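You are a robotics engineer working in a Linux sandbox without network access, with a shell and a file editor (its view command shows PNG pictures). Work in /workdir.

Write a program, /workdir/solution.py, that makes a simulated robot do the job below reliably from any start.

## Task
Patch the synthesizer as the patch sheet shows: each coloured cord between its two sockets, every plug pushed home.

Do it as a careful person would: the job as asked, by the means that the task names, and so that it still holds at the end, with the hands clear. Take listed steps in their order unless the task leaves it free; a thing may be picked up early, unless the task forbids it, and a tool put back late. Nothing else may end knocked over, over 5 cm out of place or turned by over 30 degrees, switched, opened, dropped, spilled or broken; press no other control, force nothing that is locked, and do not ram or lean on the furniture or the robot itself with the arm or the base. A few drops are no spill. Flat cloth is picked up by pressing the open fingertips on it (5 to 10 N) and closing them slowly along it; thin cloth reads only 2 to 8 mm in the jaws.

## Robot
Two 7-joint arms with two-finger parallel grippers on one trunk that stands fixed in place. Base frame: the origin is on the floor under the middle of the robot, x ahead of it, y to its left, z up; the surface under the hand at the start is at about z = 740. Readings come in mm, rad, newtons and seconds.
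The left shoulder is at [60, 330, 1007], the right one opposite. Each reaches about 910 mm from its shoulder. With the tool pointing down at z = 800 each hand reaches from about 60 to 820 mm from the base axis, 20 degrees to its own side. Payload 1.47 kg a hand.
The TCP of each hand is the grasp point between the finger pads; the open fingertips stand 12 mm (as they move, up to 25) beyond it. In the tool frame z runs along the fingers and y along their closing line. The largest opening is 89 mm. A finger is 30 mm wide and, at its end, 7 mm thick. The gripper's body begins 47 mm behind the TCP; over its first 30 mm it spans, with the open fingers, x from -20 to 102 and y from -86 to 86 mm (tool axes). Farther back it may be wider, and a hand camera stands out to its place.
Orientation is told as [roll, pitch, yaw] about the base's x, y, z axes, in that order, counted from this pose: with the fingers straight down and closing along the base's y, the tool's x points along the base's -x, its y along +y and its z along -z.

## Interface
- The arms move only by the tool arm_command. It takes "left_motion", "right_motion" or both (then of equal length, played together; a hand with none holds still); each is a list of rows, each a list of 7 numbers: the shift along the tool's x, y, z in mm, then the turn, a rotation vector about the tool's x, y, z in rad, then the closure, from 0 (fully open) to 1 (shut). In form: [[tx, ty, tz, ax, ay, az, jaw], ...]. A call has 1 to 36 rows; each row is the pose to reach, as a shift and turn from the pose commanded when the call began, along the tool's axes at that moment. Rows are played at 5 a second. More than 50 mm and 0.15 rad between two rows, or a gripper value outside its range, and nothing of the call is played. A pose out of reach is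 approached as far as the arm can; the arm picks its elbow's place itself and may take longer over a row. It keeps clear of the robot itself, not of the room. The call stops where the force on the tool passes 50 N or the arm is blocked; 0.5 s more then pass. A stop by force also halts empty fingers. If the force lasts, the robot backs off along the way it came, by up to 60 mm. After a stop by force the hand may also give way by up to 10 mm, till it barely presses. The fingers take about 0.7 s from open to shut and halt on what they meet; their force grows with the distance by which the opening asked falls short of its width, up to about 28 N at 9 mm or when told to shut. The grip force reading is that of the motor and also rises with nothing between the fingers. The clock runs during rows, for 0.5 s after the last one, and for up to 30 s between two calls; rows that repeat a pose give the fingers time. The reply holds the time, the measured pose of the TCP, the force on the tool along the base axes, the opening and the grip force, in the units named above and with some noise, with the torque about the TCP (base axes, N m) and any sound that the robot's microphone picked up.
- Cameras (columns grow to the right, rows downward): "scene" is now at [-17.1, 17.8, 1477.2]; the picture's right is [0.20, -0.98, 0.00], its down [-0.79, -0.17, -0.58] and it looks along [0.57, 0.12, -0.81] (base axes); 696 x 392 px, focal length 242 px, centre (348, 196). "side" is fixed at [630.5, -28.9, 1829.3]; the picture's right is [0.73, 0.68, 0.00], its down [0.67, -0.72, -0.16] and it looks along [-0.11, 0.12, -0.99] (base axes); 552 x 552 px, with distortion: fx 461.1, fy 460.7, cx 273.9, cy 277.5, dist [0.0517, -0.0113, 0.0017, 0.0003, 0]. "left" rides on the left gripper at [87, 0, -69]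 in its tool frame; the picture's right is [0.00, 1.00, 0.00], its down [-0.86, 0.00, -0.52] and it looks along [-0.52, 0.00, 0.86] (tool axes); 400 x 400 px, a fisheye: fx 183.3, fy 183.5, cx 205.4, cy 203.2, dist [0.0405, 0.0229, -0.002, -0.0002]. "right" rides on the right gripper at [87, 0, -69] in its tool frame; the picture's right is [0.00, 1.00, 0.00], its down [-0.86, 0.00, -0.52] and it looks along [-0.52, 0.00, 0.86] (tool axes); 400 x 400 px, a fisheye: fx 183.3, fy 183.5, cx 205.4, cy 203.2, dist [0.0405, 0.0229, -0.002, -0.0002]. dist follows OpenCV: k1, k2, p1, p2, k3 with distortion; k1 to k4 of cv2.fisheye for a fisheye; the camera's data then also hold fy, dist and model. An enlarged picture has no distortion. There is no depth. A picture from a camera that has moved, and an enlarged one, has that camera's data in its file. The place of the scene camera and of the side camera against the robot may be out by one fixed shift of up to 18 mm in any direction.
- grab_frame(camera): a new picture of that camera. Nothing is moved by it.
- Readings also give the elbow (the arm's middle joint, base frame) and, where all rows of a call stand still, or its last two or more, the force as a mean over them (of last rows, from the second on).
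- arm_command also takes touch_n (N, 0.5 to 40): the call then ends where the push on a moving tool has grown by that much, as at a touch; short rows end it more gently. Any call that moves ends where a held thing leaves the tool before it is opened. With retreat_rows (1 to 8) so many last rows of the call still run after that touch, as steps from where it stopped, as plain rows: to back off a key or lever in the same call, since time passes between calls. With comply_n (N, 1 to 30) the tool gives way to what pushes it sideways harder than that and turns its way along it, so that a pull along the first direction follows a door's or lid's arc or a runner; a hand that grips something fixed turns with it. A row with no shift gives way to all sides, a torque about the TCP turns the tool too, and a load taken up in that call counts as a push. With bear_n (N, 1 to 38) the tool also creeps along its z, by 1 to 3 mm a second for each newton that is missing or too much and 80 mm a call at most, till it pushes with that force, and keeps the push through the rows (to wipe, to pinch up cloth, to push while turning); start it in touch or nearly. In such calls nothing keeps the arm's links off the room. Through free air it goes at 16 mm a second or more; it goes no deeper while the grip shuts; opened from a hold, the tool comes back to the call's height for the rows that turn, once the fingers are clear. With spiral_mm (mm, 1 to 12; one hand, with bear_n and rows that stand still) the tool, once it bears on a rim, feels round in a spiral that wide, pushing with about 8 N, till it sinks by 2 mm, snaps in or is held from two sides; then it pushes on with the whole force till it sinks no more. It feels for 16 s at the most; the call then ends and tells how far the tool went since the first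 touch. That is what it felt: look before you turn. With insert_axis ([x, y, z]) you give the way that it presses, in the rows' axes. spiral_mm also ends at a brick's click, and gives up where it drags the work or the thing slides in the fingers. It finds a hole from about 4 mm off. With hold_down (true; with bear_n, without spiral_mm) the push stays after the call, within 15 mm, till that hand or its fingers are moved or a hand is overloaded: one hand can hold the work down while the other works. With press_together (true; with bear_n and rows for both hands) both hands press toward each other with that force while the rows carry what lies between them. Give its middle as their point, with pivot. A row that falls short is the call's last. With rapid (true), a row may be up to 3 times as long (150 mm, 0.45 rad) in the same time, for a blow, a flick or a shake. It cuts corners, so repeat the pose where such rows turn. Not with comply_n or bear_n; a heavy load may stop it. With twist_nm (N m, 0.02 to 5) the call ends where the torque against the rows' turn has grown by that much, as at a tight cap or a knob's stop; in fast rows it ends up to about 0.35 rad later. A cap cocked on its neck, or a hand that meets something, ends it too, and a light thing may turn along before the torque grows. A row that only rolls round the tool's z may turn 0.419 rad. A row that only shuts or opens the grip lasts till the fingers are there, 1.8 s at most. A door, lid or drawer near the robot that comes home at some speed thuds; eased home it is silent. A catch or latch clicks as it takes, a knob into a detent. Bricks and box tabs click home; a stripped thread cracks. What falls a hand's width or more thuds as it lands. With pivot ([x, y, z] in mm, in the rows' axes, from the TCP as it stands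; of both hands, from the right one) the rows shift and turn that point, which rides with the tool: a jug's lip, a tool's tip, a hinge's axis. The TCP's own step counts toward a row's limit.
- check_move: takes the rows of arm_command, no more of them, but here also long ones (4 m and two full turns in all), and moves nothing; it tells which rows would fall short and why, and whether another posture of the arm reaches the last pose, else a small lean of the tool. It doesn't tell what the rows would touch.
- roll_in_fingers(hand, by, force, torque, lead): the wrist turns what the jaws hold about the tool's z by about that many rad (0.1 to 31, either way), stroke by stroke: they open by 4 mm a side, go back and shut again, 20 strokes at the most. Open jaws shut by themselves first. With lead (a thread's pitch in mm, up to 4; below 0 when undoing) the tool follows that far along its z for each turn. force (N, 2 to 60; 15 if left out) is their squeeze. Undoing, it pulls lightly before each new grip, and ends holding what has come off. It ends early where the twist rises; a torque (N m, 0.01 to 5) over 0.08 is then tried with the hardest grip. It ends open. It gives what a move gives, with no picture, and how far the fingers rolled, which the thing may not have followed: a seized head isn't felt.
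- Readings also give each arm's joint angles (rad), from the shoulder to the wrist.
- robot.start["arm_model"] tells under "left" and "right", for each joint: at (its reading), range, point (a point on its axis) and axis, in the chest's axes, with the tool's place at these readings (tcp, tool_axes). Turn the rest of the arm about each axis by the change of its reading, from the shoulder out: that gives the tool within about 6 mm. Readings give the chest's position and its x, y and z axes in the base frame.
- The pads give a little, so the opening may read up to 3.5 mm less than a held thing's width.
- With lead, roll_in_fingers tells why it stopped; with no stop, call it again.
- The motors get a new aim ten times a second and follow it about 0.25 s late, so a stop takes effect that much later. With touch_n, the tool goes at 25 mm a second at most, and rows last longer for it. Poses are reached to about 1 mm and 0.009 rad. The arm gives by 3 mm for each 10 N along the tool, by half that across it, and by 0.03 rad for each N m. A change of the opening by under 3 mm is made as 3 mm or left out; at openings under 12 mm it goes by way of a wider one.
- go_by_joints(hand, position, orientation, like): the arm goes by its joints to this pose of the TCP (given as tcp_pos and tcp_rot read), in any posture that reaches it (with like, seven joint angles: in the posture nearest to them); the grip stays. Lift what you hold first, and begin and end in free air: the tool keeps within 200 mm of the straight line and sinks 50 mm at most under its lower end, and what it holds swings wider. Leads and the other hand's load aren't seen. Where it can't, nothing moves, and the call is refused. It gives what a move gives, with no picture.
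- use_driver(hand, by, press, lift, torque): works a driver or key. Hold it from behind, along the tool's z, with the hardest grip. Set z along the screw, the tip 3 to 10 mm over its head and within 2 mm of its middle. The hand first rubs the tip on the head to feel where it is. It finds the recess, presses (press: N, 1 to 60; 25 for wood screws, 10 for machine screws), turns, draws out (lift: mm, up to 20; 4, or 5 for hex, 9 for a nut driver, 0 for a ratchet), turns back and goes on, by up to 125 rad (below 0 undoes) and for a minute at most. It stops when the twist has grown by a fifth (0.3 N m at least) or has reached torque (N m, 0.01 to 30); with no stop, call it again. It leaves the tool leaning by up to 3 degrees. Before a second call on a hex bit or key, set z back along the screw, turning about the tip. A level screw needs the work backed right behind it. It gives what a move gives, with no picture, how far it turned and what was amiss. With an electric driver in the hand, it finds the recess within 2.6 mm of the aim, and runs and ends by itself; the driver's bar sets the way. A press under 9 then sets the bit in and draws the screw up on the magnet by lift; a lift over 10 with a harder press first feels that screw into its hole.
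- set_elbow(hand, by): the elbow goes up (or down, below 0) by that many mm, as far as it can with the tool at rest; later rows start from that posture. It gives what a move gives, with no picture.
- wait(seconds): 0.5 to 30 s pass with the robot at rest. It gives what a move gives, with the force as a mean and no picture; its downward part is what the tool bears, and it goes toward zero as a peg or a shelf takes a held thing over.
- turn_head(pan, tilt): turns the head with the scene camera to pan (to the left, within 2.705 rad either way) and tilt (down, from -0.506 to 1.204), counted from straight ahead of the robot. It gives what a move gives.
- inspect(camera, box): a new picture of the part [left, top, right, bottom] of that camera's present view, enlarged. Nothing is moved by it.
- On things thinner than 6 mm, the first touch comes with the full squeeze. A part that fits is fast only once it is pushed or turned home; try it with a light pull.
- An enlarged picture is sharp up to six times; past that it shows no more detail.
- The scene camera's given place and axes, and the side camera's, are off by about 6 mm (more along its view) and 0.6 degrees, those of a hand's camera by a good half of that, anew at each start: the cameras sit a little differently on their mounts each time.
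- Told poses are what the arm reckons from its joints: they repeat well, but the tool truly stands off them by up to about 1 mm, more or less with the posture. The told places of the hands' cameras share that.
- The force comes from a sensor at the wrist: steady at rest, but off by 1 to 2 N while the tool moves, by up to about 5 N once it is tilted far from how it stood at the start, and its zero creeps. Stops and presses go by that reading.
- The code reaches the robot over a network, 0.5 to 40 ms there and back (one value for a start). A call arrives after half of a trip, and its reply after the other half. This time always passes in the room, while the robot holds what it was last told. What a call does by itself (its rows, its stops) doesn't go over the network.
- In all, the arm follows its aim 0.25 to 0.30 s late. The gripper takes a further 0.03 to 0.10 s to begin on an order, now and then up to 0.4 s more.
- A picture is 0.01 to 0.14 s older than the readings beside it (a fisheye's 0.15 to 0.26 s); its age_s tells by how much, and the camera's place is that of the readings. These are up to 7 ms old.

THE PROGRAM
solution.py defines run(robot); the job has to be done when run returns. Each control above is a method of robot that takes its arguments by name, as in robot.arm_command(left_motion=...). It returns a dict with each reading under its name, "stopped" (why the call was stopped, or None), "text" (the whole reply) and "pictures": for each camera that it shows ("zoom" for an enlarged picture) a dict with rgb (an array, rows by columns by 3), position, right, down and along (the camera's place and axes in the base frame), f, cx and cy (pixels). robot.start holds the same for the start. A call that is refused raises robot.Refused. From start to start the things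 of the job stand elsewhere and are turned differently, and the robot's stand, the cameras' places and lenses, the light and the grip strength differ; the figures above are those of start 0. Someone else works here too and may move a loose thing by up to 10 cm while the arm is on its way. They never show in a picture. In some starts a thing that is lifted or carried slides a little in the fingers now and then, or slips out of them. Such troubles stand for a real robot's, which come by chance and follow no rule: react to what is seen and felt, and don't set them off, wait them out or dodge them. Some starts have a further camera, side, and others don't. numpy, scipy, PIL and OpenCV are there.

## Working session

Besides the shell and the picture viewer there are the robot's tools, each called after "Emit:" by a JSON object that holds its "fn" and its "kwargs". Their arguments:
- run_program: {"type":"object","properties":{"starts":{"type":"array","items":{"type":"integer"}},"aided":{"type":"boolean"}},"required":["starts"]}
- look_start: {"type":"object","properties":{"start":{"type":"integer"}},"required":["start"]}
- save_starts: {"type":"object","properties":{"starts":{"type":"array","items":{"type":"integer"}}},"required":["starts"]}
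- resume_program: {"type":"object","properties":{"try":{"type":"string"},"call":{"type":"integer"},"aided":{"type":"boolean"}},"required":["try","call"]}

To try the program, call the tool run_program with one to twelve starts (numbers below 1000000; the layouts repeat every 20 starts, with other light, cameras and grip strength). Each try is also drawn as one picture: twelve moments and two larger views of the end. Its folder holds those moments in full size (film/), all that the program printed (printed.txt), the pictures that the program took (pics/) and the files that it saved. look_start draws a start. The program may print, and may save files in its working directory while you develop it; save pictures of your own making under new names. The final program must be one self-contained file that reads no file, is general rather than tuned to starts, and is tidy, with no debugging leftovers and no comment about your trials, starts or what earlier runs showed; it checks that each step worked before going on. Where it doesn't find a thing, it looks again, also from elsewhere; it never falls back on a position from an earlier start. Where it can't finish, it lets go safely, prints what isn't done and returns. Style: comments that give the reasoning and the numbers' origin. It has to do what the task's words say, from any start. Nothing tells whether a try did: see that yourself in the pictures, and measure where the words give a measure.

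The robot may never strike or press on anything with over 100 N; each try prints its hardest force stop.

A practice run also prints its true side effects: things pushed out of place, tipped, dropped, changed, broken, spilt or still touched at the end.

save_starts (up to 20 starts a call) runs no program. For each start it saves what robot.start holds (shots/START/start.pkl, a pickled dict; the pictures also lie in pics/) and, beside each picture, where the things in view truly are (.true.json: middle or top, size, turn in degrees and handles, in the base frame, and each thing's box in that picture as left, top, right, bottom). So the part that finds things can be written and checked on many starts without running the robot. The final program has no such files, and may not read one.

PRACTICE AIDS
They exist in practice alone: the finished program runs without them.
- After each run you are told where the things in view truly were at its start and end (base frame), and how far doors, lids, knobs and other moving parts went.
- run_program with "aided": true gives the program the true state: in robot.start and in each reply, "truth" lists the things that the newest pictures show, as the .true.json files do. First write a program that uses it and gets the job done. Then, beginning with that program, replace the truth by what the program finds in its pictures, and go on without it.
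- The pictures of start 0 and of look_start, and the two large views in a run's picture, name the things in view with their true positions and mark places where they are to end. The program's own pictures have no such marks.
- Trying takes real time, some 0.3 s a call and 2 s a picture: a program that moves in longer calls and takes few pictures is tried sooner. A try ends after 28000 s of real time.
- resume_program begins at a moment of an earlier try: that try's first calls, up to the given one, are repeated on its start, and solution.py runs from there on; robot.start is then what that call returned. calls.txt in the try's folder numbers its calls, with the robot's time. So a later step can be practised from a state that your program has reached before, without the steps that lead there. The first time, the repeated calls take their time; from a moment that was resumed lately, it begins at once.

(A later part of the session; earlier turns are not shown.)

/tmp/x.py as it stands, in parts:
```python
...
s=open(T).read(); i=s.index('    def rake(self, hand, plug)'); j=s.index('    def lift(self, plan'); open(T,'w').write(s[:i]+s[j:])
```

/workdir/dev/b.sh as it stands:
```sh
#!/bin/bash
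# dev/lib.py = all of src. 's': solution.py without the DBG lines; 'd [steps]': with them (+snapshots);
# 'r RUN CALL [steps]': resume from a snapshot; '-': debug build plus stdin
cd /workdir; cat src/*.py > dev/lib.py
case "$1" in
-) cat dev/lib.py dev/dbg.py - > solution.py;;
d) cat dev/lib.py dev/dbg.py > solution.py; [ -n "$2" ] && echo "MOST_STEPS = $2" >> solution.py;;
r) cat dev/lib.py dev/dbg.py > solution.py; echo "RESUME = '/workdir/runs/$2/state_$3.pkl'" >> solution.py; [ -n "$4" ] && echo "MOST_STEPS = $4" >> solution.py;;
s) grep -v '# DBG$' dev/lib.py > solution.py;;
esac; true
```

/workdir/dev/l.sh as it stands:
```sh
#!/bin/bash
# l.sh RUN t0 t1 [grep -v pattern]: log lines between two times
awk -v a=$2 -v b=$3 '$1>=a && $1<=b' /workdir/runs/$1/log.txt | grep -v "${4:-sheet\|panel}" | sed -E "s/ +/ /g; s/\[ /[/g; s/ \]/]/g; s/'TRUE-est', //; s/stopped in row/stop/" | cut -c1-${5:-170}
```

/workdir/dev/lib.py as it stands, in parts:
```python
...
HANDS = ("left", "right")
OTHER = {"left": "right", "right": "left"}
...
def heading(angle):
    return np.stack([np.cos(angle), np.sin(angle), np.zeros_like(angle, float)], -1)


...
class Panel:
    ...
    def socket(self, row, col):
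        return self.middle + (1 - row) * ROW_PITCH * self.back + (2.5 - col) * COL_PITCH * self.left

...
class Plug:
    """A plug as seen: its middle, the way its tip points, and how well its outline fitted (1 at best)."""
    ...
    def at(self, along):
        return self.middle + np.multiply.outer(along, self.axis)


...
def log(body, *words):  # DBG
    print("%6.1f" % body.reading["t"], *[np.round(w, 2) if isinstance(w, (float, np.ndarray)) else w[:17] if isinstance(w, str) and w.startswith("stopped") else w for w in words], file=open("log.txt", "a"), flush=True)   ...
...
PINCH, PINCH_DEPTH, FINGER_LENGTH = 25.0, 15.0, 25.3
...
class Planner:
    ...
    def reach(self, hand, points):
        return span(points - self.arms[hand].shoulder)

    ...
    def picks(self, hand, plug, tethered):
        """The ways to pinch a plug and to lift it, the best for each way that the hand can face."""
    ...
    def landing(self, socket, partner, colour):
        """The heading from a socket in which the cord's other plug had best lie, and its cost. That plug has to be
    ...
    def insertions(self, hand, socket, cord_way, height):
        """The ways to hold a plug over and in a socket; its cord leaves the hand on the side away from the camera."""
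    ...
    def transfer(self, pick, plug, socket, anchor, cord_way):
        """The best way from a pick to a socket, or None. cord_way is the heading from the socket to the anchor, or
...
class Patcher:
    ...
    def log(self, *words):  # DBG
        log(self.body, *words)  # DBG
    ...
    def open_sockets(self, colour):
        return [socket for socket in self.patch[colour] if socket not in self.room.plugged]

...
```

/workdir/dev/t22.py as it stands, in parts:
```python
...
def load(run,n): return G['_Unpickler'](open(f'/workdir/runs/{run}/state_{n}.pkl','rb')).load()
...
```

View /workdir/dev/a.png

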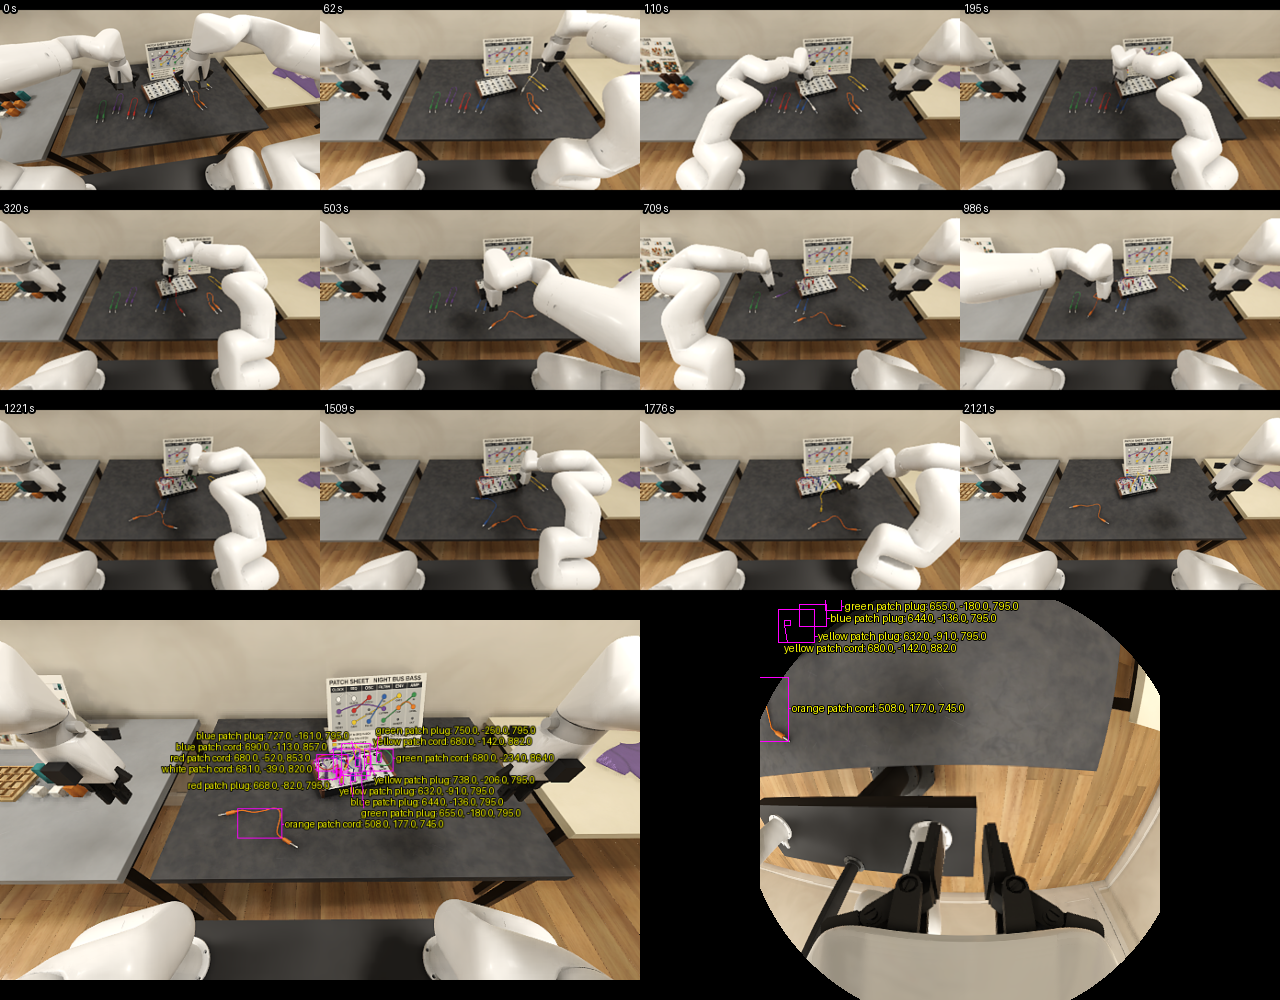

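```bash
cd /workdir && cat dev/t22.py | head -30; grep -- "---- call" runs/041_start79/log.txt | tr '\n' ' ' | sed 's/  */ /g'; echo; dev/l.sh 041_start79 441 1013 "nudge\|down\|pinch\|track\|offer\|grip\|hover\|ring\|aligned\|feel\|note" 200
```

```text
import sys,glob,re,time,numpy as np
G={'__name__':'sol'}; exec(open('/workdir/dev/lib.py').read()+open('/workdir/dev/dbg.py').read(),G); globals().update({k:v for k,v in G.items() if not k.startswith('__')})
G['log']=lambda *a:None
def load(run,n): return G['_Unpickler'](open(f'/workdir/runs/{run}/state_{n}.pkl','rb')).load()
if __name__=='__main__':
  for run,n,c,xy,az in (('030_start26',570,'green',(565,-423),-123),('030_start29',None,'green',(547,-370),-132)):
    if n is None:
        n=[int(l.split()[-1]) for l in open(f'/workdir/runs/{run}/log.txt') if '---- call' in l and float(l.split()[0])<1015][-1]
    p=load(run,n); R=p.room; P=p.planner
    fast=p.fast_socket(c); so=p.open_sockets(c)[0]; anchor=R.anchor(fast); way=azimuth(R.panel.socket(*fast)-R.panel.socket(*so))
    print(run,'anchor',anchor.round(),'socket',R.panel.socket(*so).round(),'reach L',P.reach('left',R.panel.socket(*so)).round(),'way',np.degrees(way).round())
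    def best(q):
        out=[]
        for hand in HANDS:
            if P.reach(hand,q.at(PINCH))<800:
                for pick in P.picks(hand,q,True):
                    pl=P.transfer(pick,q,so,anchor,way)
                    out.append('%s%+d pick %.0f -> %s'%(hand[0],pick.facing,pick.cost,pl and '%.0f tw%.0f m%s'%(pl.cost,np.degrees(pl.twist),pl.meeting.place.round())))
        return out
    print(best(Plug(c,np.array([*xy,747.]),heading(np.radians(az)),1)))
    for a in range(-100,-200,-15):
        w=np.radians(a); q=Plug(c,anchor*[1,1,0]+200*heading(w)+747*UP,heading(w),1)
        print(a,q.middle.round(),R.panel.outside(q.middle).round(),best(q))
    print('landing',np.degrees(P.landing(fast,so,c)[0])-360,P.landing(fast,so,c)[1])
 26.5 ---- call 22 140.1 ---- call 73 242.6 ---- call 137 351.9 ---- call 185 441.2 ---- call 229 506.1 ---- call 250 586.4 ---- call 271 702.4 ---- call 319 787.4 ---- call 361 862.6 ---- call 382 935.8 ---- call 403 1013.4 ---- call 425 1137.5 ---- call 474 1230.9 ---- call 521 1332.4 ---- call 543 1521.3 ---- call 652 1639.0 ---- call 701 1724.6 ---- call 746 1857.4 ---- call 806 1967.1 ---- call 869 2044.7 ---- call 890 2120.3 ---- call 913 
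 441.2 ---- call 229
 441.2 scan b(508,8,161|0.88) y(712,-545,-153|0.87) b(488,-43,166|0.87) y(694,-510,-153|0.85) g(506,303,-178|0.83) p(559,198,172|0.83) o(487,-397,-154|0.82) p(564,237,173|0.80) g(504,342,-177|0.80) o(
 441.2 PLAN orange None right c44.8 f1
 451.7 examine [485.12 -395.67 747.71] [-0.91 -0.4 0.02] 0.99 moved [-1.81 0.85 0.71] None
 451.7 plan None c19.7 [0. 0. -1.]
 506.1 ---- call 250
 506.1 scan o(438,-372,-74|0.96) y(713,-545,-154|0.88) b(508,8,161|0.88) o(363,-89,133|0.88) b(488,-43,166|0.87) y(694,-509,-154|0.87) g(506,303,-178|0.83) p(559,198,172|0.82) p(564,237,173|0.80) g(50
 506.1 PLAN orange None right c52.0 f1
 525.2 examine [363.84 -88.49 748.49] [-0.68 0.73 0.04] 0.99 moved [0.35 0.99 1.49] None
 525.2 plan None c23.6 [0.07 -0.07 -1.]
 586.4 ---- call 271
 586.4 scan o(404,-0,119|0.95) o(365,-274,-98|0.94) b(508,8,161|0.88) b(488,-43,166|0.87) y(712,-545,-154|0.87) y(694,-509,-153|0.85) g(506,303,-179|0.83) p(559,198,172|0.83) p(564,237,172|0.81) g(504
 586.4 PLAN purple (1, 0) right c53.0 f1
 608.5 examine [558.53 199.34 747.] [-0.99 0.14 -0.] 0.97 moved [-0.34 1.26 -0.] None
 608.5 plan (1, 0) c15.7 [0.2 -0.03 -0.98] [500. 220. 1020.] -120.0 2.69 0.0 -120.0 30.0 tw 0.0
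 690.8 in 29.67 [3.5 -2.4 4.] None
 702.4 ---- call 319
 702.4 scan p(616,165,118|0.92)
 702.4 PLAN purple (1, 3) left c44.4 f1
 708.6 examine [616.81 165.13 746.29] [-0.48 0.88 0.01] 0.99 moved [0.46 -0.32 -0.71] None
 708.6 plan (1, 3) c11.4 [0. -0. -1.] [780.93 72.46 900.] 40.0 2.69 0.0 -120.0 85.57 tw 190.29
 774.5 in 29.5 [4.4 1.7 3.4] None
 787.4 ---- call 361
 787.4 scan o(404,-0,119|0.95) o(365,-274,-98|0.93) b(508,8,161|0.88) y(713,-545,-153|0.87) b(488,-43,166|0.87) y(694,-509,-154|0.86) g(506,303,-179|0.83) g(504,342,-178|0.80)
 787.4 PLAN orange None right c61.1 f1
 801.9 examine [364.65 -273.07 748.19] [-0.14 -0.99 0.02] 0.99 moved [-0.58 1.29 1.19] None
 801.9 plan None c34.6 [0.01 0.1 -1.]
 862.6 ---- call 382
 862.6 scan o(361,-91,124|0.90) o(540,-299,-11|0.89) b(508,8,161|0.88) b(488,-43,166|0.87) y(694,-509,-154|0.86) y(712,-545,-154|0.86) g(506,303,-179|0.84) g(504,342,-178|0.80)
 862.6 PLAN orange None right c67.2 f1
 874.8 examine [361.45 -90.11 748.33] [-0.56 0.83 0.07] 0.99 moved [0.15 0.8 1.33] None
 874.8 plan None c24.7 [0. -0. -1.]
 935.8 ---- call 403
 935.8 scan o(421,-263,-47|0.93) o(401,-1,87|0.90) y(694,-509,-154|0.88) b(508,8,161|0.88) b(488,-43,166|0.87) y(712,-545,-154|0.86) g(506,303,-179|0.83) g(504,342,-178|0.80)
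 935.8 PLAN orange (1, 5) left c66.9 f1
 951.5 examine [401.61 -1.83 747.02] [0.03 1. 0.02] 1.0 moved [0.13 -0.97 0.02] None
 951.5 plan None c24.1 [-0. -0. -1.]
```

```bash
cd /workdir && dev/b.sh d; cd dev && cat > t30.py <<'E'
from t22 import *
import time
def show(run,n,c,xy,az):
    p=load(run,n); R=p.room; P=p.planner; P.whim=0
    plug=Plug(c,np.array([*xy,747.]),heading(np.radians(az)),1)
    socks=p.open_sockets(c)
    print(run,n,c,xy,az)
    for so in socks:
        pl=R.panel.socket(*so)
        way,cost=P.landing(so,[s for s in socks if s!=so][0],c)
        print('  socket',so,pl.round(),'reach',P.reach('left',pl).round(),P.reach('right',pl).round(),'landing',np.degrees(way).round(),round(cost,1),'ins',[P.insertions(h,so,way,30)[3][:1].round(1) for h in HANDS])
        for hand in HANDS:
            if P.reach(hand,plug.at(PINCH))<800 and P.reach(OTHER[hand],pl)<800:
                for pick in P.picks(hand,plug,False):
                    t=P.transfer(pick,plug,so,None,way)
                    print('     ',hand,pick.facing,round(pick.cost,1),t and round(t.cost,1))
if __name__=='__main__':
    show('041_start79',250,'orange',(363,-89),133)
    show('041_start79',271,'orange',(404,0),119)
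    show('041_start79',890,'orange',(471,240),63)
E
python3 t30.py
```

```text
041_start79 250 orange (363, -89) 133
  socket (1, 4) [ 704. -213.  790.] reach 842.0 654.0 landing 180.0 13.3 ins [array([], dtype=float64), array([1.])]
      left 1.0 0.0 2.0
      left -1.0 7.4 15.1
  socket (1, 5) [ 717. -257.  790.] reach 881.0 661.0 landing 170.0 10.8 ins [array([], dtype=float64), array([1.])]
      left 1.0 0.0 2.0
      left -1.0 7.4 15.1
041_start79 271 orange (404, 0) 119
  socket (1, 4) [ 704. -213.  790.] reach 842.0 654.0 landing 180.0 13.3 ins [array([], dtype=float64), array([1.])]
      left 1.0 0.0 2.1
      left -1.0 5.7 12.0
  socket (1, 5) [ 717. -257.  790.] reach 881.0 661.0 landing 170.0 10.8 ins [array([], dtype=float64), array([1.])]
      left 1.0 0.0 2.1
      left -1.0 5.7 12.0
041_start79 890 orange (471, 240) 63
  socket (1, 4) [ 704. -214.  790.] reach 843.0 654.0 landing 200.0 80.0 ins [array([], dtype=float64), array([1.])]
      left 1.0 0.0 2.0
      left -1.0 1.0 2.9
  socket (1, 5) [ 715. -259.  790.] reach 881.0 659.0 landing 190.0 80.0 ins [array([], dtype=float64), array([1.])]
      left 1.0 0.0 2.1
      left -1.0 1.0 2.9
```

```bash
cd /workdir && grep -n "PLAN blue\|PLAN green\|AGAIN\|SNAG\|LEFT" runs/041_start48/log.txt | cut -c1-100; t=$(grep -m1 "PLAN blue" runs/041_start48/log.txt | awk '{print $1}'); dev/l.sh 041_start48 $(python3 -c "print($t+60, $t+330)") "scan\|track" 150
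```

```text
273: 823.3 SNAG 0 [ 583.  -104.3  851. ] [-0.1  0.6  0.2] [-0.34  0.52 -0.15]
277: 839.0 PLAN blue (2, 2) left c68.0 f1
326: 976.6 AGAIN
376:1068.4 AGAIN
427:1154.9 PLAN blue (0, 3) left c62.4 f1
456:1239.3 PLAN green (0, 5) left c64.5 f1
508:1380.3 SNAG 0 [ 621.2 -199.2  825.4] [2.6 0.  0.7] [-0.34  2.56 -0.75]
513:1392.3 PLAN green (2, 3) right c67.2 f1
 917.5 hover 13.3 [0. 0.8 -0.1] [0.52 0.4 -0.01 1.76 0. 0.98 -0.89]
 919.5 ring [-0.34 0.23 -0.]
 920.8 aligned [0.2 0.7 0.3] None
 923.4 feel 0 0 None 10.23 [-0.1 0.7 1.4]
 924.5 nudge 4.0 11.83 [-1.6 -0.9 4.6]
 925.7 nudge 4.0 15.33 [-0.5 -0.6 4.4]
 926.8 nudge 4.0 18.63 [-1.4 -1.2 6.8]
 927.9 nudge 4.0 19.82 [-2.2 -0.8 10.8]
 929.1 nudge 4.0 20.62 [-3. -1.6 15.]
 930.2 nudge 4.0 24.92 [-0.9 -0.4 13.]
 931.4 nudge 4.0 27.52 [-1.9 -1.9 15.3]
 932.5 nudge 4.0 27.92 [-2.6 -1.8 19.7]
 933.6 nudge 1.38 28.21 [-2.1 -1. 22.]
 934.8 nudge 0.0 28.21 [-2.1 -1.3 21.9]
 935.9 nudge 0.06 28.31 [0.4 -0.1 20.1]
 937.0 nudge 1.14 28.31 [-0.2 -0.6 21.8]
 938.4 nudge -7 28.31 [5.7 4.1 10.9]
 939.7 nudge -5.45 28.31 [5.8 2.9 2.9]
 946.8 shove 7.6 28.31 23.4 [4.8 0.9 0.1]
 947.9 nudge 4.0 28.32 [0.2 -1.4 6.5]
 949.1 nudge 4.0 28.2 [-1.6 -1.3 12.2]
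 950.2 nudge 4.0 28.28 [-4. -2.8 18.4]
 951.4 nudge 3.36 29.35 [-1.8 -1.4 19.6]
 952.5 nudge 2.64 29.45 [-2.3 -2.2 23.2]
 953.6 nudge 0.48 29.43 [-1.5 -0.8 22.7]
 954.8 nudge 0.78 29.42 [-0.9 -0.9 23.7]
 955.9 nudge 0.18 29.41 [-0.3 0.1 23.3]
 957.0 nudge 0.42 29.41 [-0.8 -0.1 24.9]
 958.4 nudge -7 29.62 [3.3 1.4 14.2]
 959.7 nudge -7 29.56 [6.3 3.3 3.7]
 966.4 regrip 13.7 -3.85
 967.5 nudge -4 29.57 [4.8 -0.3 -2.5]
 968.7 nudge -4 29.38 [4.6 0.7 -7.8]
 969.8 nudge -4 27.29 [3.6 1.1 -10.4]
 970.9 nudge -4 24.3 [2.8 1.1 -11.1]
 972.1 nudge -4 14.22 [-5.3 -2.8 -1.5]
 973.2 nudge -4 8.39 [-2.6 -1.3 -1.3]
 974.4 nudge -4 4.38 [-0.2 0.1 -0.5]
 975.5 nudge -4 0.18 [-0.3 0.2 -0.5]
 976.6 nudge -4 -3.52 [-0.2 -0.1 -0.6]
 976.6 AGAIN
 980.6 brush 100.0 None 20.15
 983.5 brush -125.0 None 19.9
 986.0 brush 10.0 None 20.02
 988.9 brush 145.0 None 20.18
 991.9 brush -80.0 None 20.06
 994.8 brush 55.0 None 19.08
 997.5 brush -170.0 None 19.9
1000.2 brush -35.0 None 19.85
1003.8 aligned [0. 0.7 -0.4] None
1006.3 feel 0 0 None 10.73 [0.3 0.9 0.3]
1007.5 nudge 4.0 13.62 [0.2 0. 2.7]
1008.6 nudge 4.0 15.42 [-0.6 -0.7 6.]
1009.8 nudge 4.0 20.42 [0.8 -0.4 4.3]
1010.9 nudge 4.0 21.52 [-2.7 -1.7 9.1]
1012.0 nudge 4.0 22.7 [-3.5 -1.2 13.5]
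1013.1 nudge 4.0 26.09 [-2.2 -1.2 12.8]
1014.3 nudge 4.0 28.89 [-1.2 -1.5 13.7]
1015.4 nudge 4.0 29.88 [-1.2 -1.3 18.]
1016.6 nudge 2.4 30.18 [-3.2 -2.2 22.1]
1017.7 nudge 0.0 30.16 [-1.3 -0.6 21.2]
1018.9 nudge 0.48 30.16 [-1.3 -0.7 21.1]
1020.0 nudge 0.54 30.24 [-0.3 -0.4 22.2]
1021.1 nudge 0.0 30.22 [0.5 0.8 21.6]
1022.5 nudge -7 30.23 [6.1 3. 10.]
1023.8 nudge -5.0 30.18 [4.5 3. 3.9]
1036.2 shove 7.6 23.18 22.1 [-0.2 0.8 0.8]
1037.3 nudge 4.0 23.18 [-2. -1.1 6.9]
1038.4 nudge 4.0 23.16 [-4. -2.1 12.8]
1039.6 nudge 4.0 23.22 [-3.1 -1.8 17.1]
1040.7 nudge 4.0 24.5 [-3.4 -2.6 20.6]
1041.8 nudge 4.0 24.47 [-4.5 -3.2 26.6]
1043.0 nudge 4.0 24.53 [-2.7 -2.2 29.2]
1044.1 nudge 4.0 24.5 [-3.5 -2.3 34.7]
1045.3 nudge 1.98 24.56 [-2.9 -1.6 36.8]
1046.4 nudge 0.72 24.61 [-1.5 -0.9 37.6]
1047.5 nudge 0.24 24.71 [-0.2 -0.4 37.1]
1048.9 nudge -7 24.86 [3.3 1.8 26.6]
1050.2 nudge -7 24.81 [6.3 3.3 16.2]
1051.5 nudge -7 24.85 [7.8 4.6 6.4]
1052.7 nudge -3.2 24.82 [3.6 1.8 5.]
1059.2 regrip 13.3 -4.66
1060.3 nudge -4 24.8 [6. 1.8 -4.1]
1061.4 nudge -4 24.66 [2.9 0.9 -7.9]
1062.5 nudge -4 22.47 [3.8 1.6 -10.3]
1063.7 nudge -4 14.21 [-4.3 -3.3 -4.4]
1064.8 nudge -4 6.77 [-3.6 -2.9 -0.6]
1066.1 nudge -4 2.9 [1.1 1.1 0.6]
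1067.3 nudge -4 -0.88 [0.1 0. 0.3]
1068.4 nudge -4 -5.08 [0.1 -0.1 0.4]
1068.4 AGAIN
1074.9 ring [-0.37 0.13 0.]
1078.1 stop right 2.5 [553.8 -63. 850.9] [18.99 0.54 1.91] [-0.2 0.8 3.1] row 3 (right hand): the force on the tool changed by as much as was a
1078.1 brush 100.0 stop 3 1.14
1080.1 stop right 2.5 [561.3 -69.5 847.9] [-7.65 8.18 -1.09] [0.2 0.2 0.6] row 4 (right hand): the force on the tool changed by as much as was a
1080.1 brush -125.0 stop 4 8.82
1082.6 brush 10.0 None 19.94
1085.3 brush 145.0 None 20.14
1088.2 brush -80.0 None 19.09
1091.1 stop right 2.5 [541.7 -49.2 851.] [1.03 0.19 2.01] [-0.2 0.6 2.9] row 6 (right hand): the force on the tool changed by as much as was a
1091.1 brush 55.0 stop 6 19.43
1093.0 stop right 2.5 [555.1 -65.5 847.4] [0.29 18.04 -1.59] [0.1 0.4 1.8] row 2 (right hand): the force on the tool changed by as much as was a
1093.0 brush -170.0 stop 2 1.99
1095.3 brush -35.0 None 19.47
1098.9 aligned [0.3 0.5 0.] None
1100.7 feel 0 0 stop 6 1.11 [0.7 0.6 0.3]
1101.8 nudge 4.0 4.2 [2.4 0.2 1.4]
1102.9 nudge 3.96 8.4 [1.1 0.2 1.]
1104.1 nudge 4.0 9.9 [-1.1 -1.4 5.3]
1105.2 nudge 4.0 14.28 [-0.8 0.3 4.2]
1106.3 nudge 4.0 15.97 [-3. -1.1 8.3]
1107.5 nudge 4.0 17.46 [-3. -1.7 12.4]
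1108.6 nudge 4.0 18.54 [-3.4 -2.5 15.8]
1109.8 nudge 3.72 23.52 [-0.5 -0.1 12.4]
1110.9 nudge 4.0 25.2 [-0.2 -0.6 15.3]
1112.0 nudge 4.0 25.6 [-3.3 -2.6 21.9]
1113.2 nudge 0.06 25.58 [-1.1 -0.8 21.1]
1114.3 nudge 0.54 25.68 [-1.1 -0.8 21.1]
1115.4 nudge 0.54 25.65 [-1.3 0.2 22.5]
1116.6 nudge 0.0 25.65 [0.3 0.7 21.7]
1117.9 nudge -7 25.65 [6.1 2.8 9.9]
1119.2 nudge -4.95 25.62 [4.5 2.6 3.5]
1130.7 shove 7.6 18.62 22.2 [0.2 0.7 0.8]
1131.9 nudge 4.0 18.6 [-2.4 -1.1 6.8]
1133.0 nudge 4.0 18.66 [-1.8 -0.9 11.6]
1134.2 nudge 4.0 18.64 [-5.3 -2.9 18.3]
1135.3 nudge 4.0 20.19 [-4.1 -2.4 20.6]
1136.4 nudge 4.0 20.24 [-2.1 -1.5 24.]
1137.6 nudge 4.0 20.18 [-2.6 -1.5 29.3]
1138.7 note ['heard: snap']
1138.7 nudge 4.0 21.36 [-3.7 -2.8 33.4]
1139.9 nudge 0.0 21.61 [-1.7 -1.8 32.3]
1141.0 nudge 0.0 21.8 [-1.6 -1.4 32.3]
1142.3 nudge -7 21.83 [4.6 2.6 20.1]
1143.7 nudge -7 21.61 [6.1 4.1 10.6]
1145.0 nudge -5.3 21.57 [6.7 4.2 4.6]
1145.0 in 21.57 [7. 4.7 4.6] None
1154.9 ---- call 654
1154.9 PLAN blue (0, 3) left c62.4 f1
1161.6 examine [377.3 -106.74 748.09] [-0.93 0.33 -0.17] 1.0 moved [-3.58 2.25 1.09] None
1161.6 plan (0, 3) c6.4 [0. -0. -1.] [396.63 4.1 900.] 160.0 -0.45 0.0 20.0 120.0 tw 168.14
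1166.1 down stop 7 [0.61 -0.39 -0.3] [-0.4 0.2 0.7]
1167.2 pinch 6.5 [-0.4 0.2 0.1]
```

```bash
cd /workdir && python3 - <<'E'
import glob,re
rows=[]
for f in sorted(glob.glob('runs/041_*/log.txt')+glob.glob('runs/033_*/log.txt')):
    L=[l.split() for l in open(f)]
    lean=None; ins=[]
    for i,w in enumerate(L):
        l=' '.join(w)
        if len(w)>1 and w[1]=='plan' and 'tw' in w: lean=float(w[w.index('tw')-3])
        if len(w)>1 and w[1]=='PLAN': hand=w[-3][0]
        if len(w)>1 and w[1]=='shove':
            j=i+1; seq=[]
            while L[j][1] in('nudge','note'):
                if L[j][1]=='nudge': seq.append((float(L[j][3]),float(re.findall(r'[-\d.]+',' '.join(L[j]))[-1])))
                j+=1
            print(f[5:16],w[0],'LR'[hand=='l'],lean,'w',w[2],'depth',w[3],'contact',w[4],'->',L[j][1],L[j][2],'| first',seq[:2],'max f',max(s[1] for s in seq) if seq else None, '| end-contact %.1f'%(float(L[j][2])-float(w[4])) if L[j][1]=='in' else '')
E
```

```text
033_start40 259.1 R 0.0 w 8.1 depth 21.19 contact 20.3 -> in 31.08 | first [(21.19, 5.6), (21.08, 10.2)] max f 23.5 | end-contact 10.8
033_start40 575.0 R 0.0 w 7.5 depth 19.53 contact 19.2 -> in 29.76 | first [(19.53, 6.1), (19.51, 11.1)] max f 25.2 | end-contact 10.6
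033_start40 992.7 L 0.0 w 7.5 depth 25.56 contact 18.7 -> regrip 13.7 | first [(25.56, 5.6), (25.55, 11.6)] max f 25.0 
033_start40 1072.9 L 0.0 w 7.5 depth 27.91 contact 26.5 -> regrip 13.3 | first [(27.9, 6.6), (27.89, 12.9)] max f 24.5 
033_start40 1158.4 L 0.0 w 13.3 depth 27.52 contact 24.1 -> in 38.35 | first [(27.93, 7.0), (28.09, 12.9)] max f 19.6 | end-contact 14.2
033_start40 1626.3 L 0.15 w 7.5 depth 29.18 contact 21.9 -> regrip 13.3 | first [(29.18, 6.9), (29.14, 12.6)] max f 24.7 
033_start40 1711.1 L 0.15 w 7.5 depth 29.37 contact 23.9 -> regrip 13.7 | first [(29.32, 6.9), (29.35, 13.0)] max f 24.8 
033_start40 1801.7 L 0.15 w 13.3 depth 30.56 contact 23.8 -> in 38.72 | first [(30.63, 7.2), (30.73, 13.0)] max f 19.8 | end-contact 14.9
033_start40 1905.2 L 0.0 w 7.5 depth 27.89 contact 21.7 -> regrip 13.7 | first [(27.91, 7.3), (28.2, 11.1)] max f 23.8 
033_start40 1990.4 L 0.0 w 7.5 depth 29.01 contact 24.9 -> in 33.11 | first [(28.91, 6.8), (29.0, 10.1)] max f 18.6 | end-contact 8.2
033_start41 138.7 R 0.15 w 7.6 depth 20.82 contact 21.5 -> in 31.37 | first [(20.81, 7.3), (20.8, 12.1)] max f 21.2 | end-contact 9.9
033_start41 546.7 L 0.0 w 7.6 depth 21.06 contact 21.6 -> in 31.32 | first [(20.95, 7.0), (21.04, 11.4)] max f 24.4 | end-contact 9.7
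033_start41 983.8 R 0.0 w 7.6 depth 28.12 contact 21.5 -> regrip 13.3 | first [(28.02, 6.7), (28.1, 11.8)] max f 24.1 
033_start41 1069.8 R 0.0 w 7.6 depth 28.62 contact 21.8 -> regrip 13.3 | first [(28.62, 5.4), (28.59, 10.5)] max f 24.1 
033_start41 1296.0 L 0.0 w 7.9 depth 20.69 contact 21.3 -> in 30.71 | first [(20.68, 5.6), (20.65, 10.5)] max f 23.4 | end-contact 9.4
033_start43 226.7 L 0.0 w 7.9 depth 19.81 contact 20.1 -> in 30.25 | first [(19.81, 5.7), (19.7, 10.1)] max f 23.8 | end-contact 10.1
033_start43 562.7 R 0.15 w 7.6 depth 20.48 contact 21.2 -> in 30.75 | first [(20.48, 5.4), (20.36, 8.9)] max f 21.8 | end-contact 9.6
033_start43 793.4 R 0.3 w 7.6 depth 21.63 contact 22.2 -> in 32.08 | first [(21.61, 6.2), (21.62, 10.0)] max f 20.5 | end-contact 9.9
033_start43 1084.0 R 0.0 w 7.6 depth 27.79 contact 21.6 -> regrip 13.2 | first [(27.79, 5.6), (27.89, 10.0)] max f 23.0 
033_start43 1162.2 R 0.0 w 7.6 depth 21.5 contact 24.3 -> regrip 13.7 | first [(21.5, 5.8), (21.49, 10.1)] max f 24.0 
033_start43 1259.3 R 0.0 w 7.9 depth 28.16 contact 27.0 -> regrip 13.7 | first [(28.17, 8.0), (28.26, 12.4)] max f 24.0 
033_start43 1381.1 R 0.0 w 13.7 depth 28.23 contact 23.3 -> stop right | first [(28.24, 5.2), (27.91, 9.7)] max f 21.1 
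033_start43 1510.4 R 0.0 w 13.2 depth 37.78 contact 18.7 -> regrip 13.7 | first [(37.78, 5.6), (37.64, 9.7)] max f 17.7 
033_start43 1659.5 R 0.0 w 0.0 depth 12.13 contact 13.2 -> regrip 0.0 | first [] max f None 
033_start43 2025.1 R 0.15 w 7.6 depth 12.41 contact 22.4 -> in 30.22 | first [(12.38, 7.3), (17.07, 5.2)] max f 18.8 | end-contact 7.8
033_start43 2302.1 L 0.15 w 7.6 depth 20.45 contact 20.2 -> in 30.5 | first [(20.44, 7.0), (20.5, 10.6)] max f 23.4 | end-contact 10.3
033_start43 2485.6 R 0.0 w 7.9 depth 27.43 contact 21.5 -> regrip 13.7 | first [(27.43, 5.5), (27.43, 10.8)] max f 24.7 
033_start43 2672.0 L 0.0 w 7.6 depth 27.13 contact 21.6 -> regrip 13.7 | first [(27.13, 5.4), (27.33, 9.6)] max f 23.5 
033_start43 2781.0 L 0.0 w 13.7 depth 28.41 contact 23.6 -> stop left | first [(28.43, 5.6), (28.4, 9.4)] max f 20.0 
033_start43 2865.6 L 0.0 w 13.7 depth 38.83 contact 23.1 -> regrip 13.7 | first [] max f None 
033_start43 2936.3 L 0.0 w 13.7 depth 38.39 contact 22.5 -> regrip 13.7 | first [] max f None 
033_start43 3012.6 L 0.0 w 7.9 depth 38.6 contact 26.5 -> regrip 13.7 | first [] max f None 
033_start43 3081.2 L 0.0 w 13.7 depth 38.03 contact 22.0 -> regrip 13.7 | first [] max f None 
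033_start43 3151.0 L 0.0 w 13.2 depth 12.23 contact 12.1 -> stop left | first [(16.03, 0.8), (18.83, 2.8)] max f 21.7 
033_start43 3403.3 L 0.0 w 7.9 depth 27.72 contact 21.2 -> regrip 13.7 | first [(27.71, 6.2), (27.68, 11.2)] max f 23.9 
033_start43 3562.4 L 0.0 w 7.9 depth 20.46 contact 20.3 -> regrip 13.2 | first [(20.45, 4.8), (20.24, 9.1)] max f 24.7 
033_start43 3703.1 L 0.0 w 7.6 depth 23.12 contact 15.9 -> in 26.36 | first [(23.1, 5.7), (23.09, 9.6)] max f 31.5 | end-contact 10.5
033_start44 242.8 L 0.0 w 7.5 depth 20.0 contact 21.5 -> in 30.59 | first [(19.9, 5.5), (19.9, 11.4)] max f 24.5 | end-contact 9.1
033_start44 824.6 R 0.0 w 8.2 depth 17.68 contact 18.5 -> in 28.07 | first [(17.69, 5.4), (17.69, 10.5)] max f 20.4 | end-contact 9.6
033_start44 1239.1 L 0.0 w 8.2 depth 21.1 contact 19.6 -> in 29.25 | first [(21.11, 5.9), (21.08, 10.9)] max f 21.4 | end-contact 9.6
033_start45 329.8 L 0.15 w 7.6 depth 16.5 contact 17.3 -> in 26.55 | first [(16.58, 4.8), (16.57, 10.2)] max f 22.5 | end-contact 9.2
033_start46 1304.9 L 0.15 w 7.2 depth 18.75 contact 21.2 -> in 29.59 | first [(19.04, 5.6), (19.12, 10.9)] max f 24.3 | end-contact 8.4
033_start47 234.8 R 0.15 w 7.2 depth 18.85 contact 21.1 -> in 29.52 | first [(18.76, 4.9), (18.75, 8.9)] max f 21.8 | end-contact 8.4
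033_start47 584.4 R -0.15 w 7.6 depth 19.54 contact 20.9 -> in 29.83 | first [(19.54, 6.2), (19.34, 9.6)] max f 19.4 | end-contact 8.9
033_start47 1014.9 R 0.0 w 7.6 depth 25.04 contact 18.7 -> in 28.42 | first [(25.04, 5.9), (25.13, 11.0)] max f 21.2 | end-contact 9.7
033_start47 1234.8 L 0.0 w 8.0 depth 25.84 contact 19.2 -> regrip 13.6 | first [(25.84, 8.3), (25.93, 13.9)] max f 24.7 
033_start47 1592.3 L 0.0 w 8.0 depth 27.5 contact 21.7 -> regrip 13.6 | first [(27.61, 6.3), (27.61, 11.8)] max f 24.1 
033_start47 1672.8 L 0.0 w 13.2 depth 28.62 contact 22.7 -> stop left | first [(28.54, 5.7), (28.72, 11.3)] max f 19.3 
033_start47 1758.3 L 0.0 w 13.2 depth 39.21 contact 23.3 -> regrip 13.2 | first [] max f None 
033_start47 1834.9 L 0.0 w 13.2 depth 39.37 contact 24.1 -> regrip 13.6 | first [] max f None 
033_start47 1910.7 L 0.0 w 13.6 depth 39.58 contact 22.4 -> regrip 13.6 | first [] max f None 
033_start47 1990.2 L 0.0 w 7.2 depth 39.77 contact 28.1 -> regrip 14.0 | first [] max f None 
033_start49 422.6 R 0.15 w 8.1 depth 22.09 contact 21.5 -> in 32.39 | first [(22.09, 6.9), (21.99, 12.0)] max f 26.4 | end-contact 10.9
033_start49 791.1 R 0.15 w 7.5 depth 22.46 contact 21.9 -> in 32.47 | first [(22.46, 4.4), (22.52, 8.6)] max f 21.2 | end-contact 10.6
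033_start49 1248.7 R 0.0 w 7.5 depth 27.37 contact 21.3 -> regrip 13.5 | first [(27.45, 3.6), (27.45, 8.2)] max f 24.7 
033_start49 1332.2 R 0.0 w 8.1 depth 22.05 contact 25.0 -> in 32.34 | first [(22.05, 6.8), (22.05, 11.6)] max f 21.7 | end-contact 7.3
033_start49 1436.4 R -0.15 w 7.5 depth 19.56 contact 20.4 -> in 30.46 | first [(19.56, 6.2), (19.66, 10.6)] max f 23.5 | end-contact 10.1
033_start50 648.7 R 0.15 w 7.6 depth 19.62 contact 19.7 -> in 30.09 | first [(19.52, 6.6), (19.31, 11.8)] max f 21.9 | end-contact 10.4
033_start50 777.0 R 0.0 w 7.6 depth 27.58 contact 22.5 -> regrip 13.2 | first [(27.49, 7.0), (27.68, 13.4)] max f 24.5 
033_start50 853.6 R 0.0 w 7.6 depth 27.34 contact 24.7 -> regrip 13.2 | first [(27.36, 8.6), (27.22, 14.8)] max f 24.5 
033_start50 937.1 R 0.0 w 13.2 depth 28.33 contact 23.4 -> stop right | first [(28.34, 6.7), (27.98, 12.5)] max f 19.2 
033_start50 1018.9 R 0.0 w 13.2 depth 38.96 contact 23.1 -> regrip 13.7 | first [] max f None 
033_start50 1092.6 R 0.0 w 13.2 depth 39.42 contact 24.3 -> regrip 13.7 | first [] max f None 
033_start50 1167.7 R 0.0 w 13.7 depth 39.54 contact 24.7 -> regrip 13.7 | first [] max f None 
033_start50 1242.6 R 0.0 w 13.7 depth 39.52 contact 23.8 -> regrip 13.7 | first [] max f None 
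033_start50 1540.6 R 0.0 w 6.7 depth 27.73 contact 24.7 -> regrip 13.7 | first [(27.54, 7.5), (27.54, 13.5)] max f 25.0 
033_start50 1621.5 R 0.0 w 13.2 depth 28.69 contact 23.0 -> stop right | first [(28.61, 6.1), (28.9, 12.2)] max f 19.7 
033_start50 1704.4 R 0.0 w 13.2 depth 39.27 contact 23.2 -> regrip 13.7 | first [] max f None 
033_start50 1779.7 R 0.0 w 13.2 depth 38.29 contact 22.6 -> regrip 13.7 | first [] max f None 
033_start50 1850.5 R 0.0 w 13.2 depth 38.46 contact 23.8 -> regrip 13.2 | first [] max f None 
033_start50 1923.6 R 0.0 w 13.2 depth 38.07 contact 24.1 -> regrip 13.7 | first [] max f None 
033_start50 1996.0 R 0.0 w 13.2 depth 38.38 contact 23.4 -> regrip 13.7 | first [] max f None 
033_start50 2968.2 L -0.15 w 7.6 depth 20.5 contact 22.5 -> in 32.31 | first [(20.41, 7.0), (20.3, 13.1)] max f 22.1 | end-contact 9.8
033_start50 3076.0 R -0.15 w 7.1 depth 19.23 contact 21.8 -> in 29.63 | first [(19.22, 7.0), (19.23, 12.9)] max f 22.7 | end-contact 7.8
033_start56 1220.9 R 0.0 w 7.6 depth 19.81 contact 21.5 -> in 30.6 | first [(19.91, 6.3), (19.9, 10.4)] max f 25.7 | end-contact 9.1
033_start57 1194.0 L 0.0 w 8.0 depth 28.07 contact 23.3 -> regrip 13.6 | first [(28.07, 5.5), (28.05, 10.5)] max f 24.4 
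033_start57 1293.6 L 0.0 w 7.6 depth 28.51 contact 26.0 -> regrip 13.6 | first [(28.51, 8.1), (28.57, 11.8)] max f 23.3 
033_start57 1386.9 L 0.0 w 13.6 depth 29.2 contact 23.6 -> stop left | first [(29.01, 6.3), (29.09, 11.0)] max f 18.6 
033_start57 1475.1 L 0.0 w 13.2 depth 39.4 contact 22.7 -> regrip 13.6 | first [] max f None 
033_start57 1550.8 L 0.0 w 7.6 depth 39.37 contact 26.0 -> regrip 13.6 | first [] max f None 
033_start57 1626.5 L 0.0 w 8.0 depth 40.01 contact 24.6 -> regrip 12.8 | first [] max f None 
033_start57 1706.1 L 0.0 w 7.6 depth 13.16 contact 24.0 -> stop left | first [(13.14, 5.3), (13.21, 9.4)] max f 33.9 
033_start57 2051.3 L 0.3 w 7.6 depth 21.66 contact 22.0 -> in 31.68 | first [(21.64, 4.8), (21.59, 9.6)] max f 20.2 | end-contact 9.7
033_start57 2265.2 L 0.0 w 7.6 depth 27.2 contact 20.4 -> regrip 13.6 | first [(27.3, 5.3), (27.29, 10.1)] max f 23.8 
033_start57 2353.6 L 0.0 w 7.6 depth 27.18 contact 19.4 -> regrip 13.2 | first [(27.18, 5.9), (27.08, 10.6)] max f 23.6 
041_start48 138.5 L 0.0 w 7.6 depth 18.62 contact 18.7 -> in 28.66 | first [(18.71, 7.3), (18.68, 11.6)] max f 20.3 | end-contact 10.0
041_start48 428.2 R -0.15 w 7.6 depth 19.86 contact 22.5 -> in 29.94 | first [(19.85, 6.5), (19.85, 12.3)] max f 23.1 | end-contact 7.4
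041_start48 946.8 R 0.0 w 7.6 depth 28.31 contact 23.4 -> regrip 13.7 | first [(28.32, 6.5), (28.2, 12.2)] max f 24.9 
041_start48 1036.2 R 0.0 w 7.6 depth 23.18 contact 22.1 -> regrip 13.3 | first [(23.18, 6.9), (23.16, 12.8)] max f 37.6 
041_start48 1130.7 R 0.0 w 7.6 depth 18.62 contact 22.2 -> in 21.57 | first [(18.6, 6.8), (18.66, 11.6)] max f 33.4 | end-contact -0.6
041_start48 1672.1 R 0.0 w 7.6 depth 20.68 contact 22.9 -> in 30.86 | first [(20.49, 6.4), (20.49, 12.2)] max f 22.2 | end-contact 8.0
041_start51 999.2 L 0.3 w 7.7 depth 26.01 contact 20.3 -> regrip 13.6 | first [(25.91, 5.3), (25.86, 9.5)] max f 23.8 
041_start51 1484.8 L 0.15 w 7.7 depth 20.58 contact 20.9 -> in 31.03 | first [(20.58, 4.1), (20.56, 9.1)] max f 24.3 | end-contact 10.1
041_start52 138.3 L 0.0 w 7.5 depth 18.65 contact 17.7 -> in 29.03 | first [(18.65, 7.1), (18.64, 12.0)] max f 22.1 | end-contact 11.3
041_start52 619.8 L 0.15 w 7.5 depth 18.12 contact 17.7 -> in 28.31 | first [(18.13, 5.6), (18.1, 10.3)] max f 22.7 | end-contact 10.6
041_start52 1380.8 L 0.0 w 7.3 depth 21.54 contact 22.7 -> in 30.32 | first [(21.54, 5.7), (21.54, 11.4)] max f 19.4 | end-contact 7.6
041_start52 1499.1 R 0.0 w 7.5 depth 22.09 contact 21.9 -> in 32.68 | first [(21.9, 6.0), (22.19, 11.3)] max f 20.3 | end-contact 10.8
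041_start53 448.9 L 0.0 w 7.8 depth 22.48 contact 22.2 -> in 32.75 | first [(22.49, 6.0), (22.48, 10.7)] max f 20.4 | end-contact 10.6
041_start53 1301.1 R 0.0 w 7.8 depth 21.4 contact 21.0 -> in 31.47 | first [(21.4, 7.1), (21.49, 13.0)] max f 21.4 | end-contact 10.5
041_start53 1521.8 L 0.0 w 8.1 depth 21.91 contact 22.4 -> regrip 13.6 | first [(21.9, 7.0), (21.99, 10.8)] max f 24.4 
041_start53 1624.0 L 0.0 w 7.8 depth 30.18 contact 21.7 -> regrip 13.3 | first [(30.18, 7.8), (30.25, 13.3)] max f 24.4 
041_start53 1735.5 L 0.0 w 7.8 depth 16.24 contact 22.7 -> in 34.46 | first [(16.21, 6.8), (21.5, 5.4)] max f 21.3 | end-contact 11.8
041_start54 862.0 R 0.3 w 7.6 depth 19.07 contact 19.3 -> in 29.07 | first [(19.05, 5.0), (19.1, 9.5)] max f 20.6 | end-contact 9.8
041_start54 1085.8 R 0.0 w 7.9 depth 19.38 contact 19.6 -> in 29.68 | first [(19.38, 7.0), (19.38, 10.5)] max f 25.0 | end-contact 10.1
041_start55 805.1 R 0.0 w 8.1 depth 26.24 contact 19.7 -> stop right | first [(26.24, 7.4), (26.33, 12.9)] max f 22.1 
041_start55 1228.7 R 0.15 w 7.3 depth 18.49 contact 21.2 -> in 28.58 | first [(18.1, 6.2), (18.09, 11.3)] max f 25.5 | end-contact 7.4
041_start58 422.2 R 0.0 w 7.6 depth 16.53 contact 22.2 -> in 27.11 | first [(16.53, 5.1), (16.83, 9.6)] max f 23.0 | end-contact 4.9
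041_start58 530.4 R 0.15 w 7.2 depth 14.74 contact 21.9 -> in 25.0 | first [(14.74, 5.0), (14.92, 9.4)] max f 22.8 | end-contact 3.1
041_start58 715.5 R 0.0 w 7.6 depth 22.49 contact 26.2 -> in 33.17 | first [(22.58, 6.9), (22.86, 12.2)] max f 22.0 | end-contact 7.0
041_start58 818.0 R -0.15 w 7.6 depth 13.6 contact 18.3 -> in 24.08 | first [(13.6, 5.9), (13.59, 10.0)] max f 23.5 | end-contact 5.8
041_start59 221.9 R -0.15 w 7.5 depth 19.41 contact 19.2 -> in 29.38 | first [(19.41, 5.8), (19.4, 10.0)] max f 23.2 | end-contact 10.2
041_start59 790.4 L 0.0 w 8.1 depth 27.15 contact 19.7 -> regrip 13.6 | first [(27.15, 5.5), (27.34, 9.5)] max f 23.9 
041_start59 881.4 L 0.0 w 8.1 depth 27.94 contact 23.3 -> regrip 13.6 | first [(27.94, 5.5), (28.04, 10.0)] max f 25.1 
041_start59 976.6 L 0.0 w 7.5 depth 28.64 contact 24.1 -> in 31.92 | first [(28.64, 5.4), (28.54, 9.6)] max f 19.7 | end-contact 7.8
041_start59 2217.7 L 0.15 w 7.5 depth 21.36 contact 20.1 -> in 31.62 | first [(21.36, 5.6), (21.44, 9.9)] max f 20.3 | end-contact 11.5
041_start63 401.0 L 0.15 w 7.6 depth 19.42 contact 19.4 -> in 29.89 | first [(19.41, 6.5), (19.49, 10.8)] max f 23.7 | end-contact 10.5
041_start63 619.9 L 0.15 w 7.6 depth 19.03 contact 19.7 -> in 29.59 | first [(19.03, 6.6), (19.31, 10.8)] max f 23.7 | end-contact 9.9
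041_start70 223.7 R -0.15 w 7.6 depth 19.6 contact 20.2 -> in 30.27 | first [(19.61, 5.6), (19.5, 9.9)] max f 23.9 | end-contact 10.1
041_start70 544.9 R 0.15 w 7.6 depth 20.0 contact 20.3 -> in 30.12 | first [(19.92, 5.7), (19.89, 11.4)] max f 26.4 | end-contact 9.8
041_start77 1232.6 L 0.0 w 8.4 depth 18.51 contact 22.9 -> in 33.55 | first [(18.79, 4.2), (20.08, 6.6)] max f 19.4 | end-contact 10.6
041_start77 1387.8 L 0.0 w 8.1 depth 19.02 contact 19.9 -> in 29.8 | first [(19.22, 5.2), (19.11, 9.8)] max f 23.0 | end-contact 9.9
041_start79 217.2 R -0.15 w 7.6 depth 20.8 contact 21.0 -> in 30.68 | first [(20.61, 5.5), (20.59, 9.5)] max f 21.8 | end-contact 9.7
041_start79 1942.5 R 0.15 w 7.6 depth 20.61 contact 21.8 -> in 31.08 | first [(20.6, 5.3), (20.59, 9.6)] max f 22.3 | end-contact 9.3
```

```bash
cd /workdir && python3 - <<'E'
import glob,re
for f in sorted(glob.glob('runs/041_*/log.txt')+glob.glob('runs/033_*/log.txt')):
    L=[l.replace('[',' ').replace(']',' ').split() for l in open(f)]
    down={'l':[],'r':[]}; ins={'l':[],'r':[]}; sh=False
    for i,w in enumerate(L):
        if len(w)<2: continue
        if w[1]=='PLAN': hand=w[-3][0]; sh=False
        if w[1]=='shove': sh=True
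        if w[1]=='pinch': down[hand].append(float(L[i-1][-4]))
        if w[1]=='in' and not sh: ins['l' if hand=='r' else 'r'].append(round(float(w[2])))
    fm=lambda v:'%.1f..%.1f'%(min(v),max(v)) if v else '-'
    print(f[5:16],'down L',fm(down['l']),'R',fm(down['r']),' in L',ins['l'],'R',ins['r'])
E
```

```text
033_start40 down L -0.5..-0.1 R -0.5..-0.2  in L [30, 31, 32, 31] R [28, 28, 29, 28, 28]
033_start41 down L 0.1..0.5 R 0.1..0.4  in L [30, 31, 30, 32, 32] R [31, 32, 32, 33, 29, 32]
033_start42 down L 0.6..0.9 R -0.3..0.0  in L [31, 31, 30, 30, 31, 30, 30, 30] R [30, 31, 30, 31, 31, 30]
033_start43 down L -0.2..0.0 R 0.1..0.5  in L [30, 30, 30, 30, 31, 29] R [31, 32]
033_start44 down L 0.4..0.6 R -0.1..0.3  in L [29, 28, 29, 30, 30, 30] R [30, 29, 28, 29, 28]
033_start45 down L 0.0..0.3 R -1.1..-0.1  in L [29, 29, 27, 26, 28] R [29, 28, 27, 29, 28, 29, 27, 29]
033_start46 down L -0.7..-0.2 R 0.0..0.1  in L [31, 30, 31] R [31, 31, 31, 29, 31, 30, 30, 32, 30, 30]
033_start47 down L -0.3..0.1 R -0.4..0.0  in L [29, 31, 30, 29, 29, 31] R [29, 30, 29]
033_start49 down L -0.1..0.3 R -0.4..-0.2  in L [34, 33, 32, 32, 32, 32] R [33, 32, 35, 33]
033_start50 down L -2.0..0.3 R -0.4..0.1  in L [31, 31, 31, 33, 31] R [31, 30, 31, 30, 31, 29, 30]
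033_start56 down L -0.1..1.0 R -0.3..-0.1  in L [30, 32, 29, 29, 30] R [29, 30, 30, 30, 30, 30, 30, 31]
033_start57 down L -0.3..0.1 R -0.4..0.1  in L [31, 32, 32, 31] R [29, 28, 30, 28, 29, 29, 29, 30, 29]
041_start48 down L -0.4..-0.1 R 1.1..1.8  in L [30, 31, 30, 29, 29] R [31, 29, 30, 31, 31]
041_start51 down L -0.4..-0.1 R -0.3..0.0  in L [29, 30, 30, 30, 30, 30] R [30, 31, 29, 29, 30, 29]
041_start52 down L -0.4..-0.2 R -0.6..-0.1  in L [29, 29, 29, 28, 32] R [32, 32, 32, 32, 32]
041_start53 down L -0.7..0.4 R -0.2..0.1  in L [34, 32, 32, 32, 32] R [31, 31, 31, 32, 32, 31]
041_start54 down L -0.3..0.0 R -0.2..-0.1  in L [29, 30, 30, 31, 30, 30] R [30, 30, 30, 30, 29, 30]
041_start55 down L 0.0..0.2 R -0.2..0.1  in L [31, 30, 31, 32, 31, 32, 31] R [28, 30, 29, 29, 30]
041_start58 down L -0.3..0.1 R 1.9..1.9  in L [30] R [33, 32, 34, 32, 33, 31, 31]
041_start59 down L -0.9..-0.2 R -0.3..0.1  in L [32] R [29, 29, 30, 30, 30, 29, 29, 29, 29]
041_start63 down L -0.4..0.1 R -0.2..0.1  in L [29, 29, 30, 29, 29] R [29, 28, 29, 30, 27, 29, 29]
041_start70 down L -0.3..0.1 R -0.3..0.0  in L [30, 31, 31, 30, 30, 30] R [29, 32, 30, 30, 29, 29]
041_start77 down L -0.1..0.3 R -0.3..-0.1  in L [29, 29, 30, 30, 30] R [31, 30, 29, 29, 29, 29, 28]
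041_start79 down L -0.1..0.2 R 0.3..0.7  in L [34, 30, 33] R [31, 31, 30, 32, 30, 30, 30]
```

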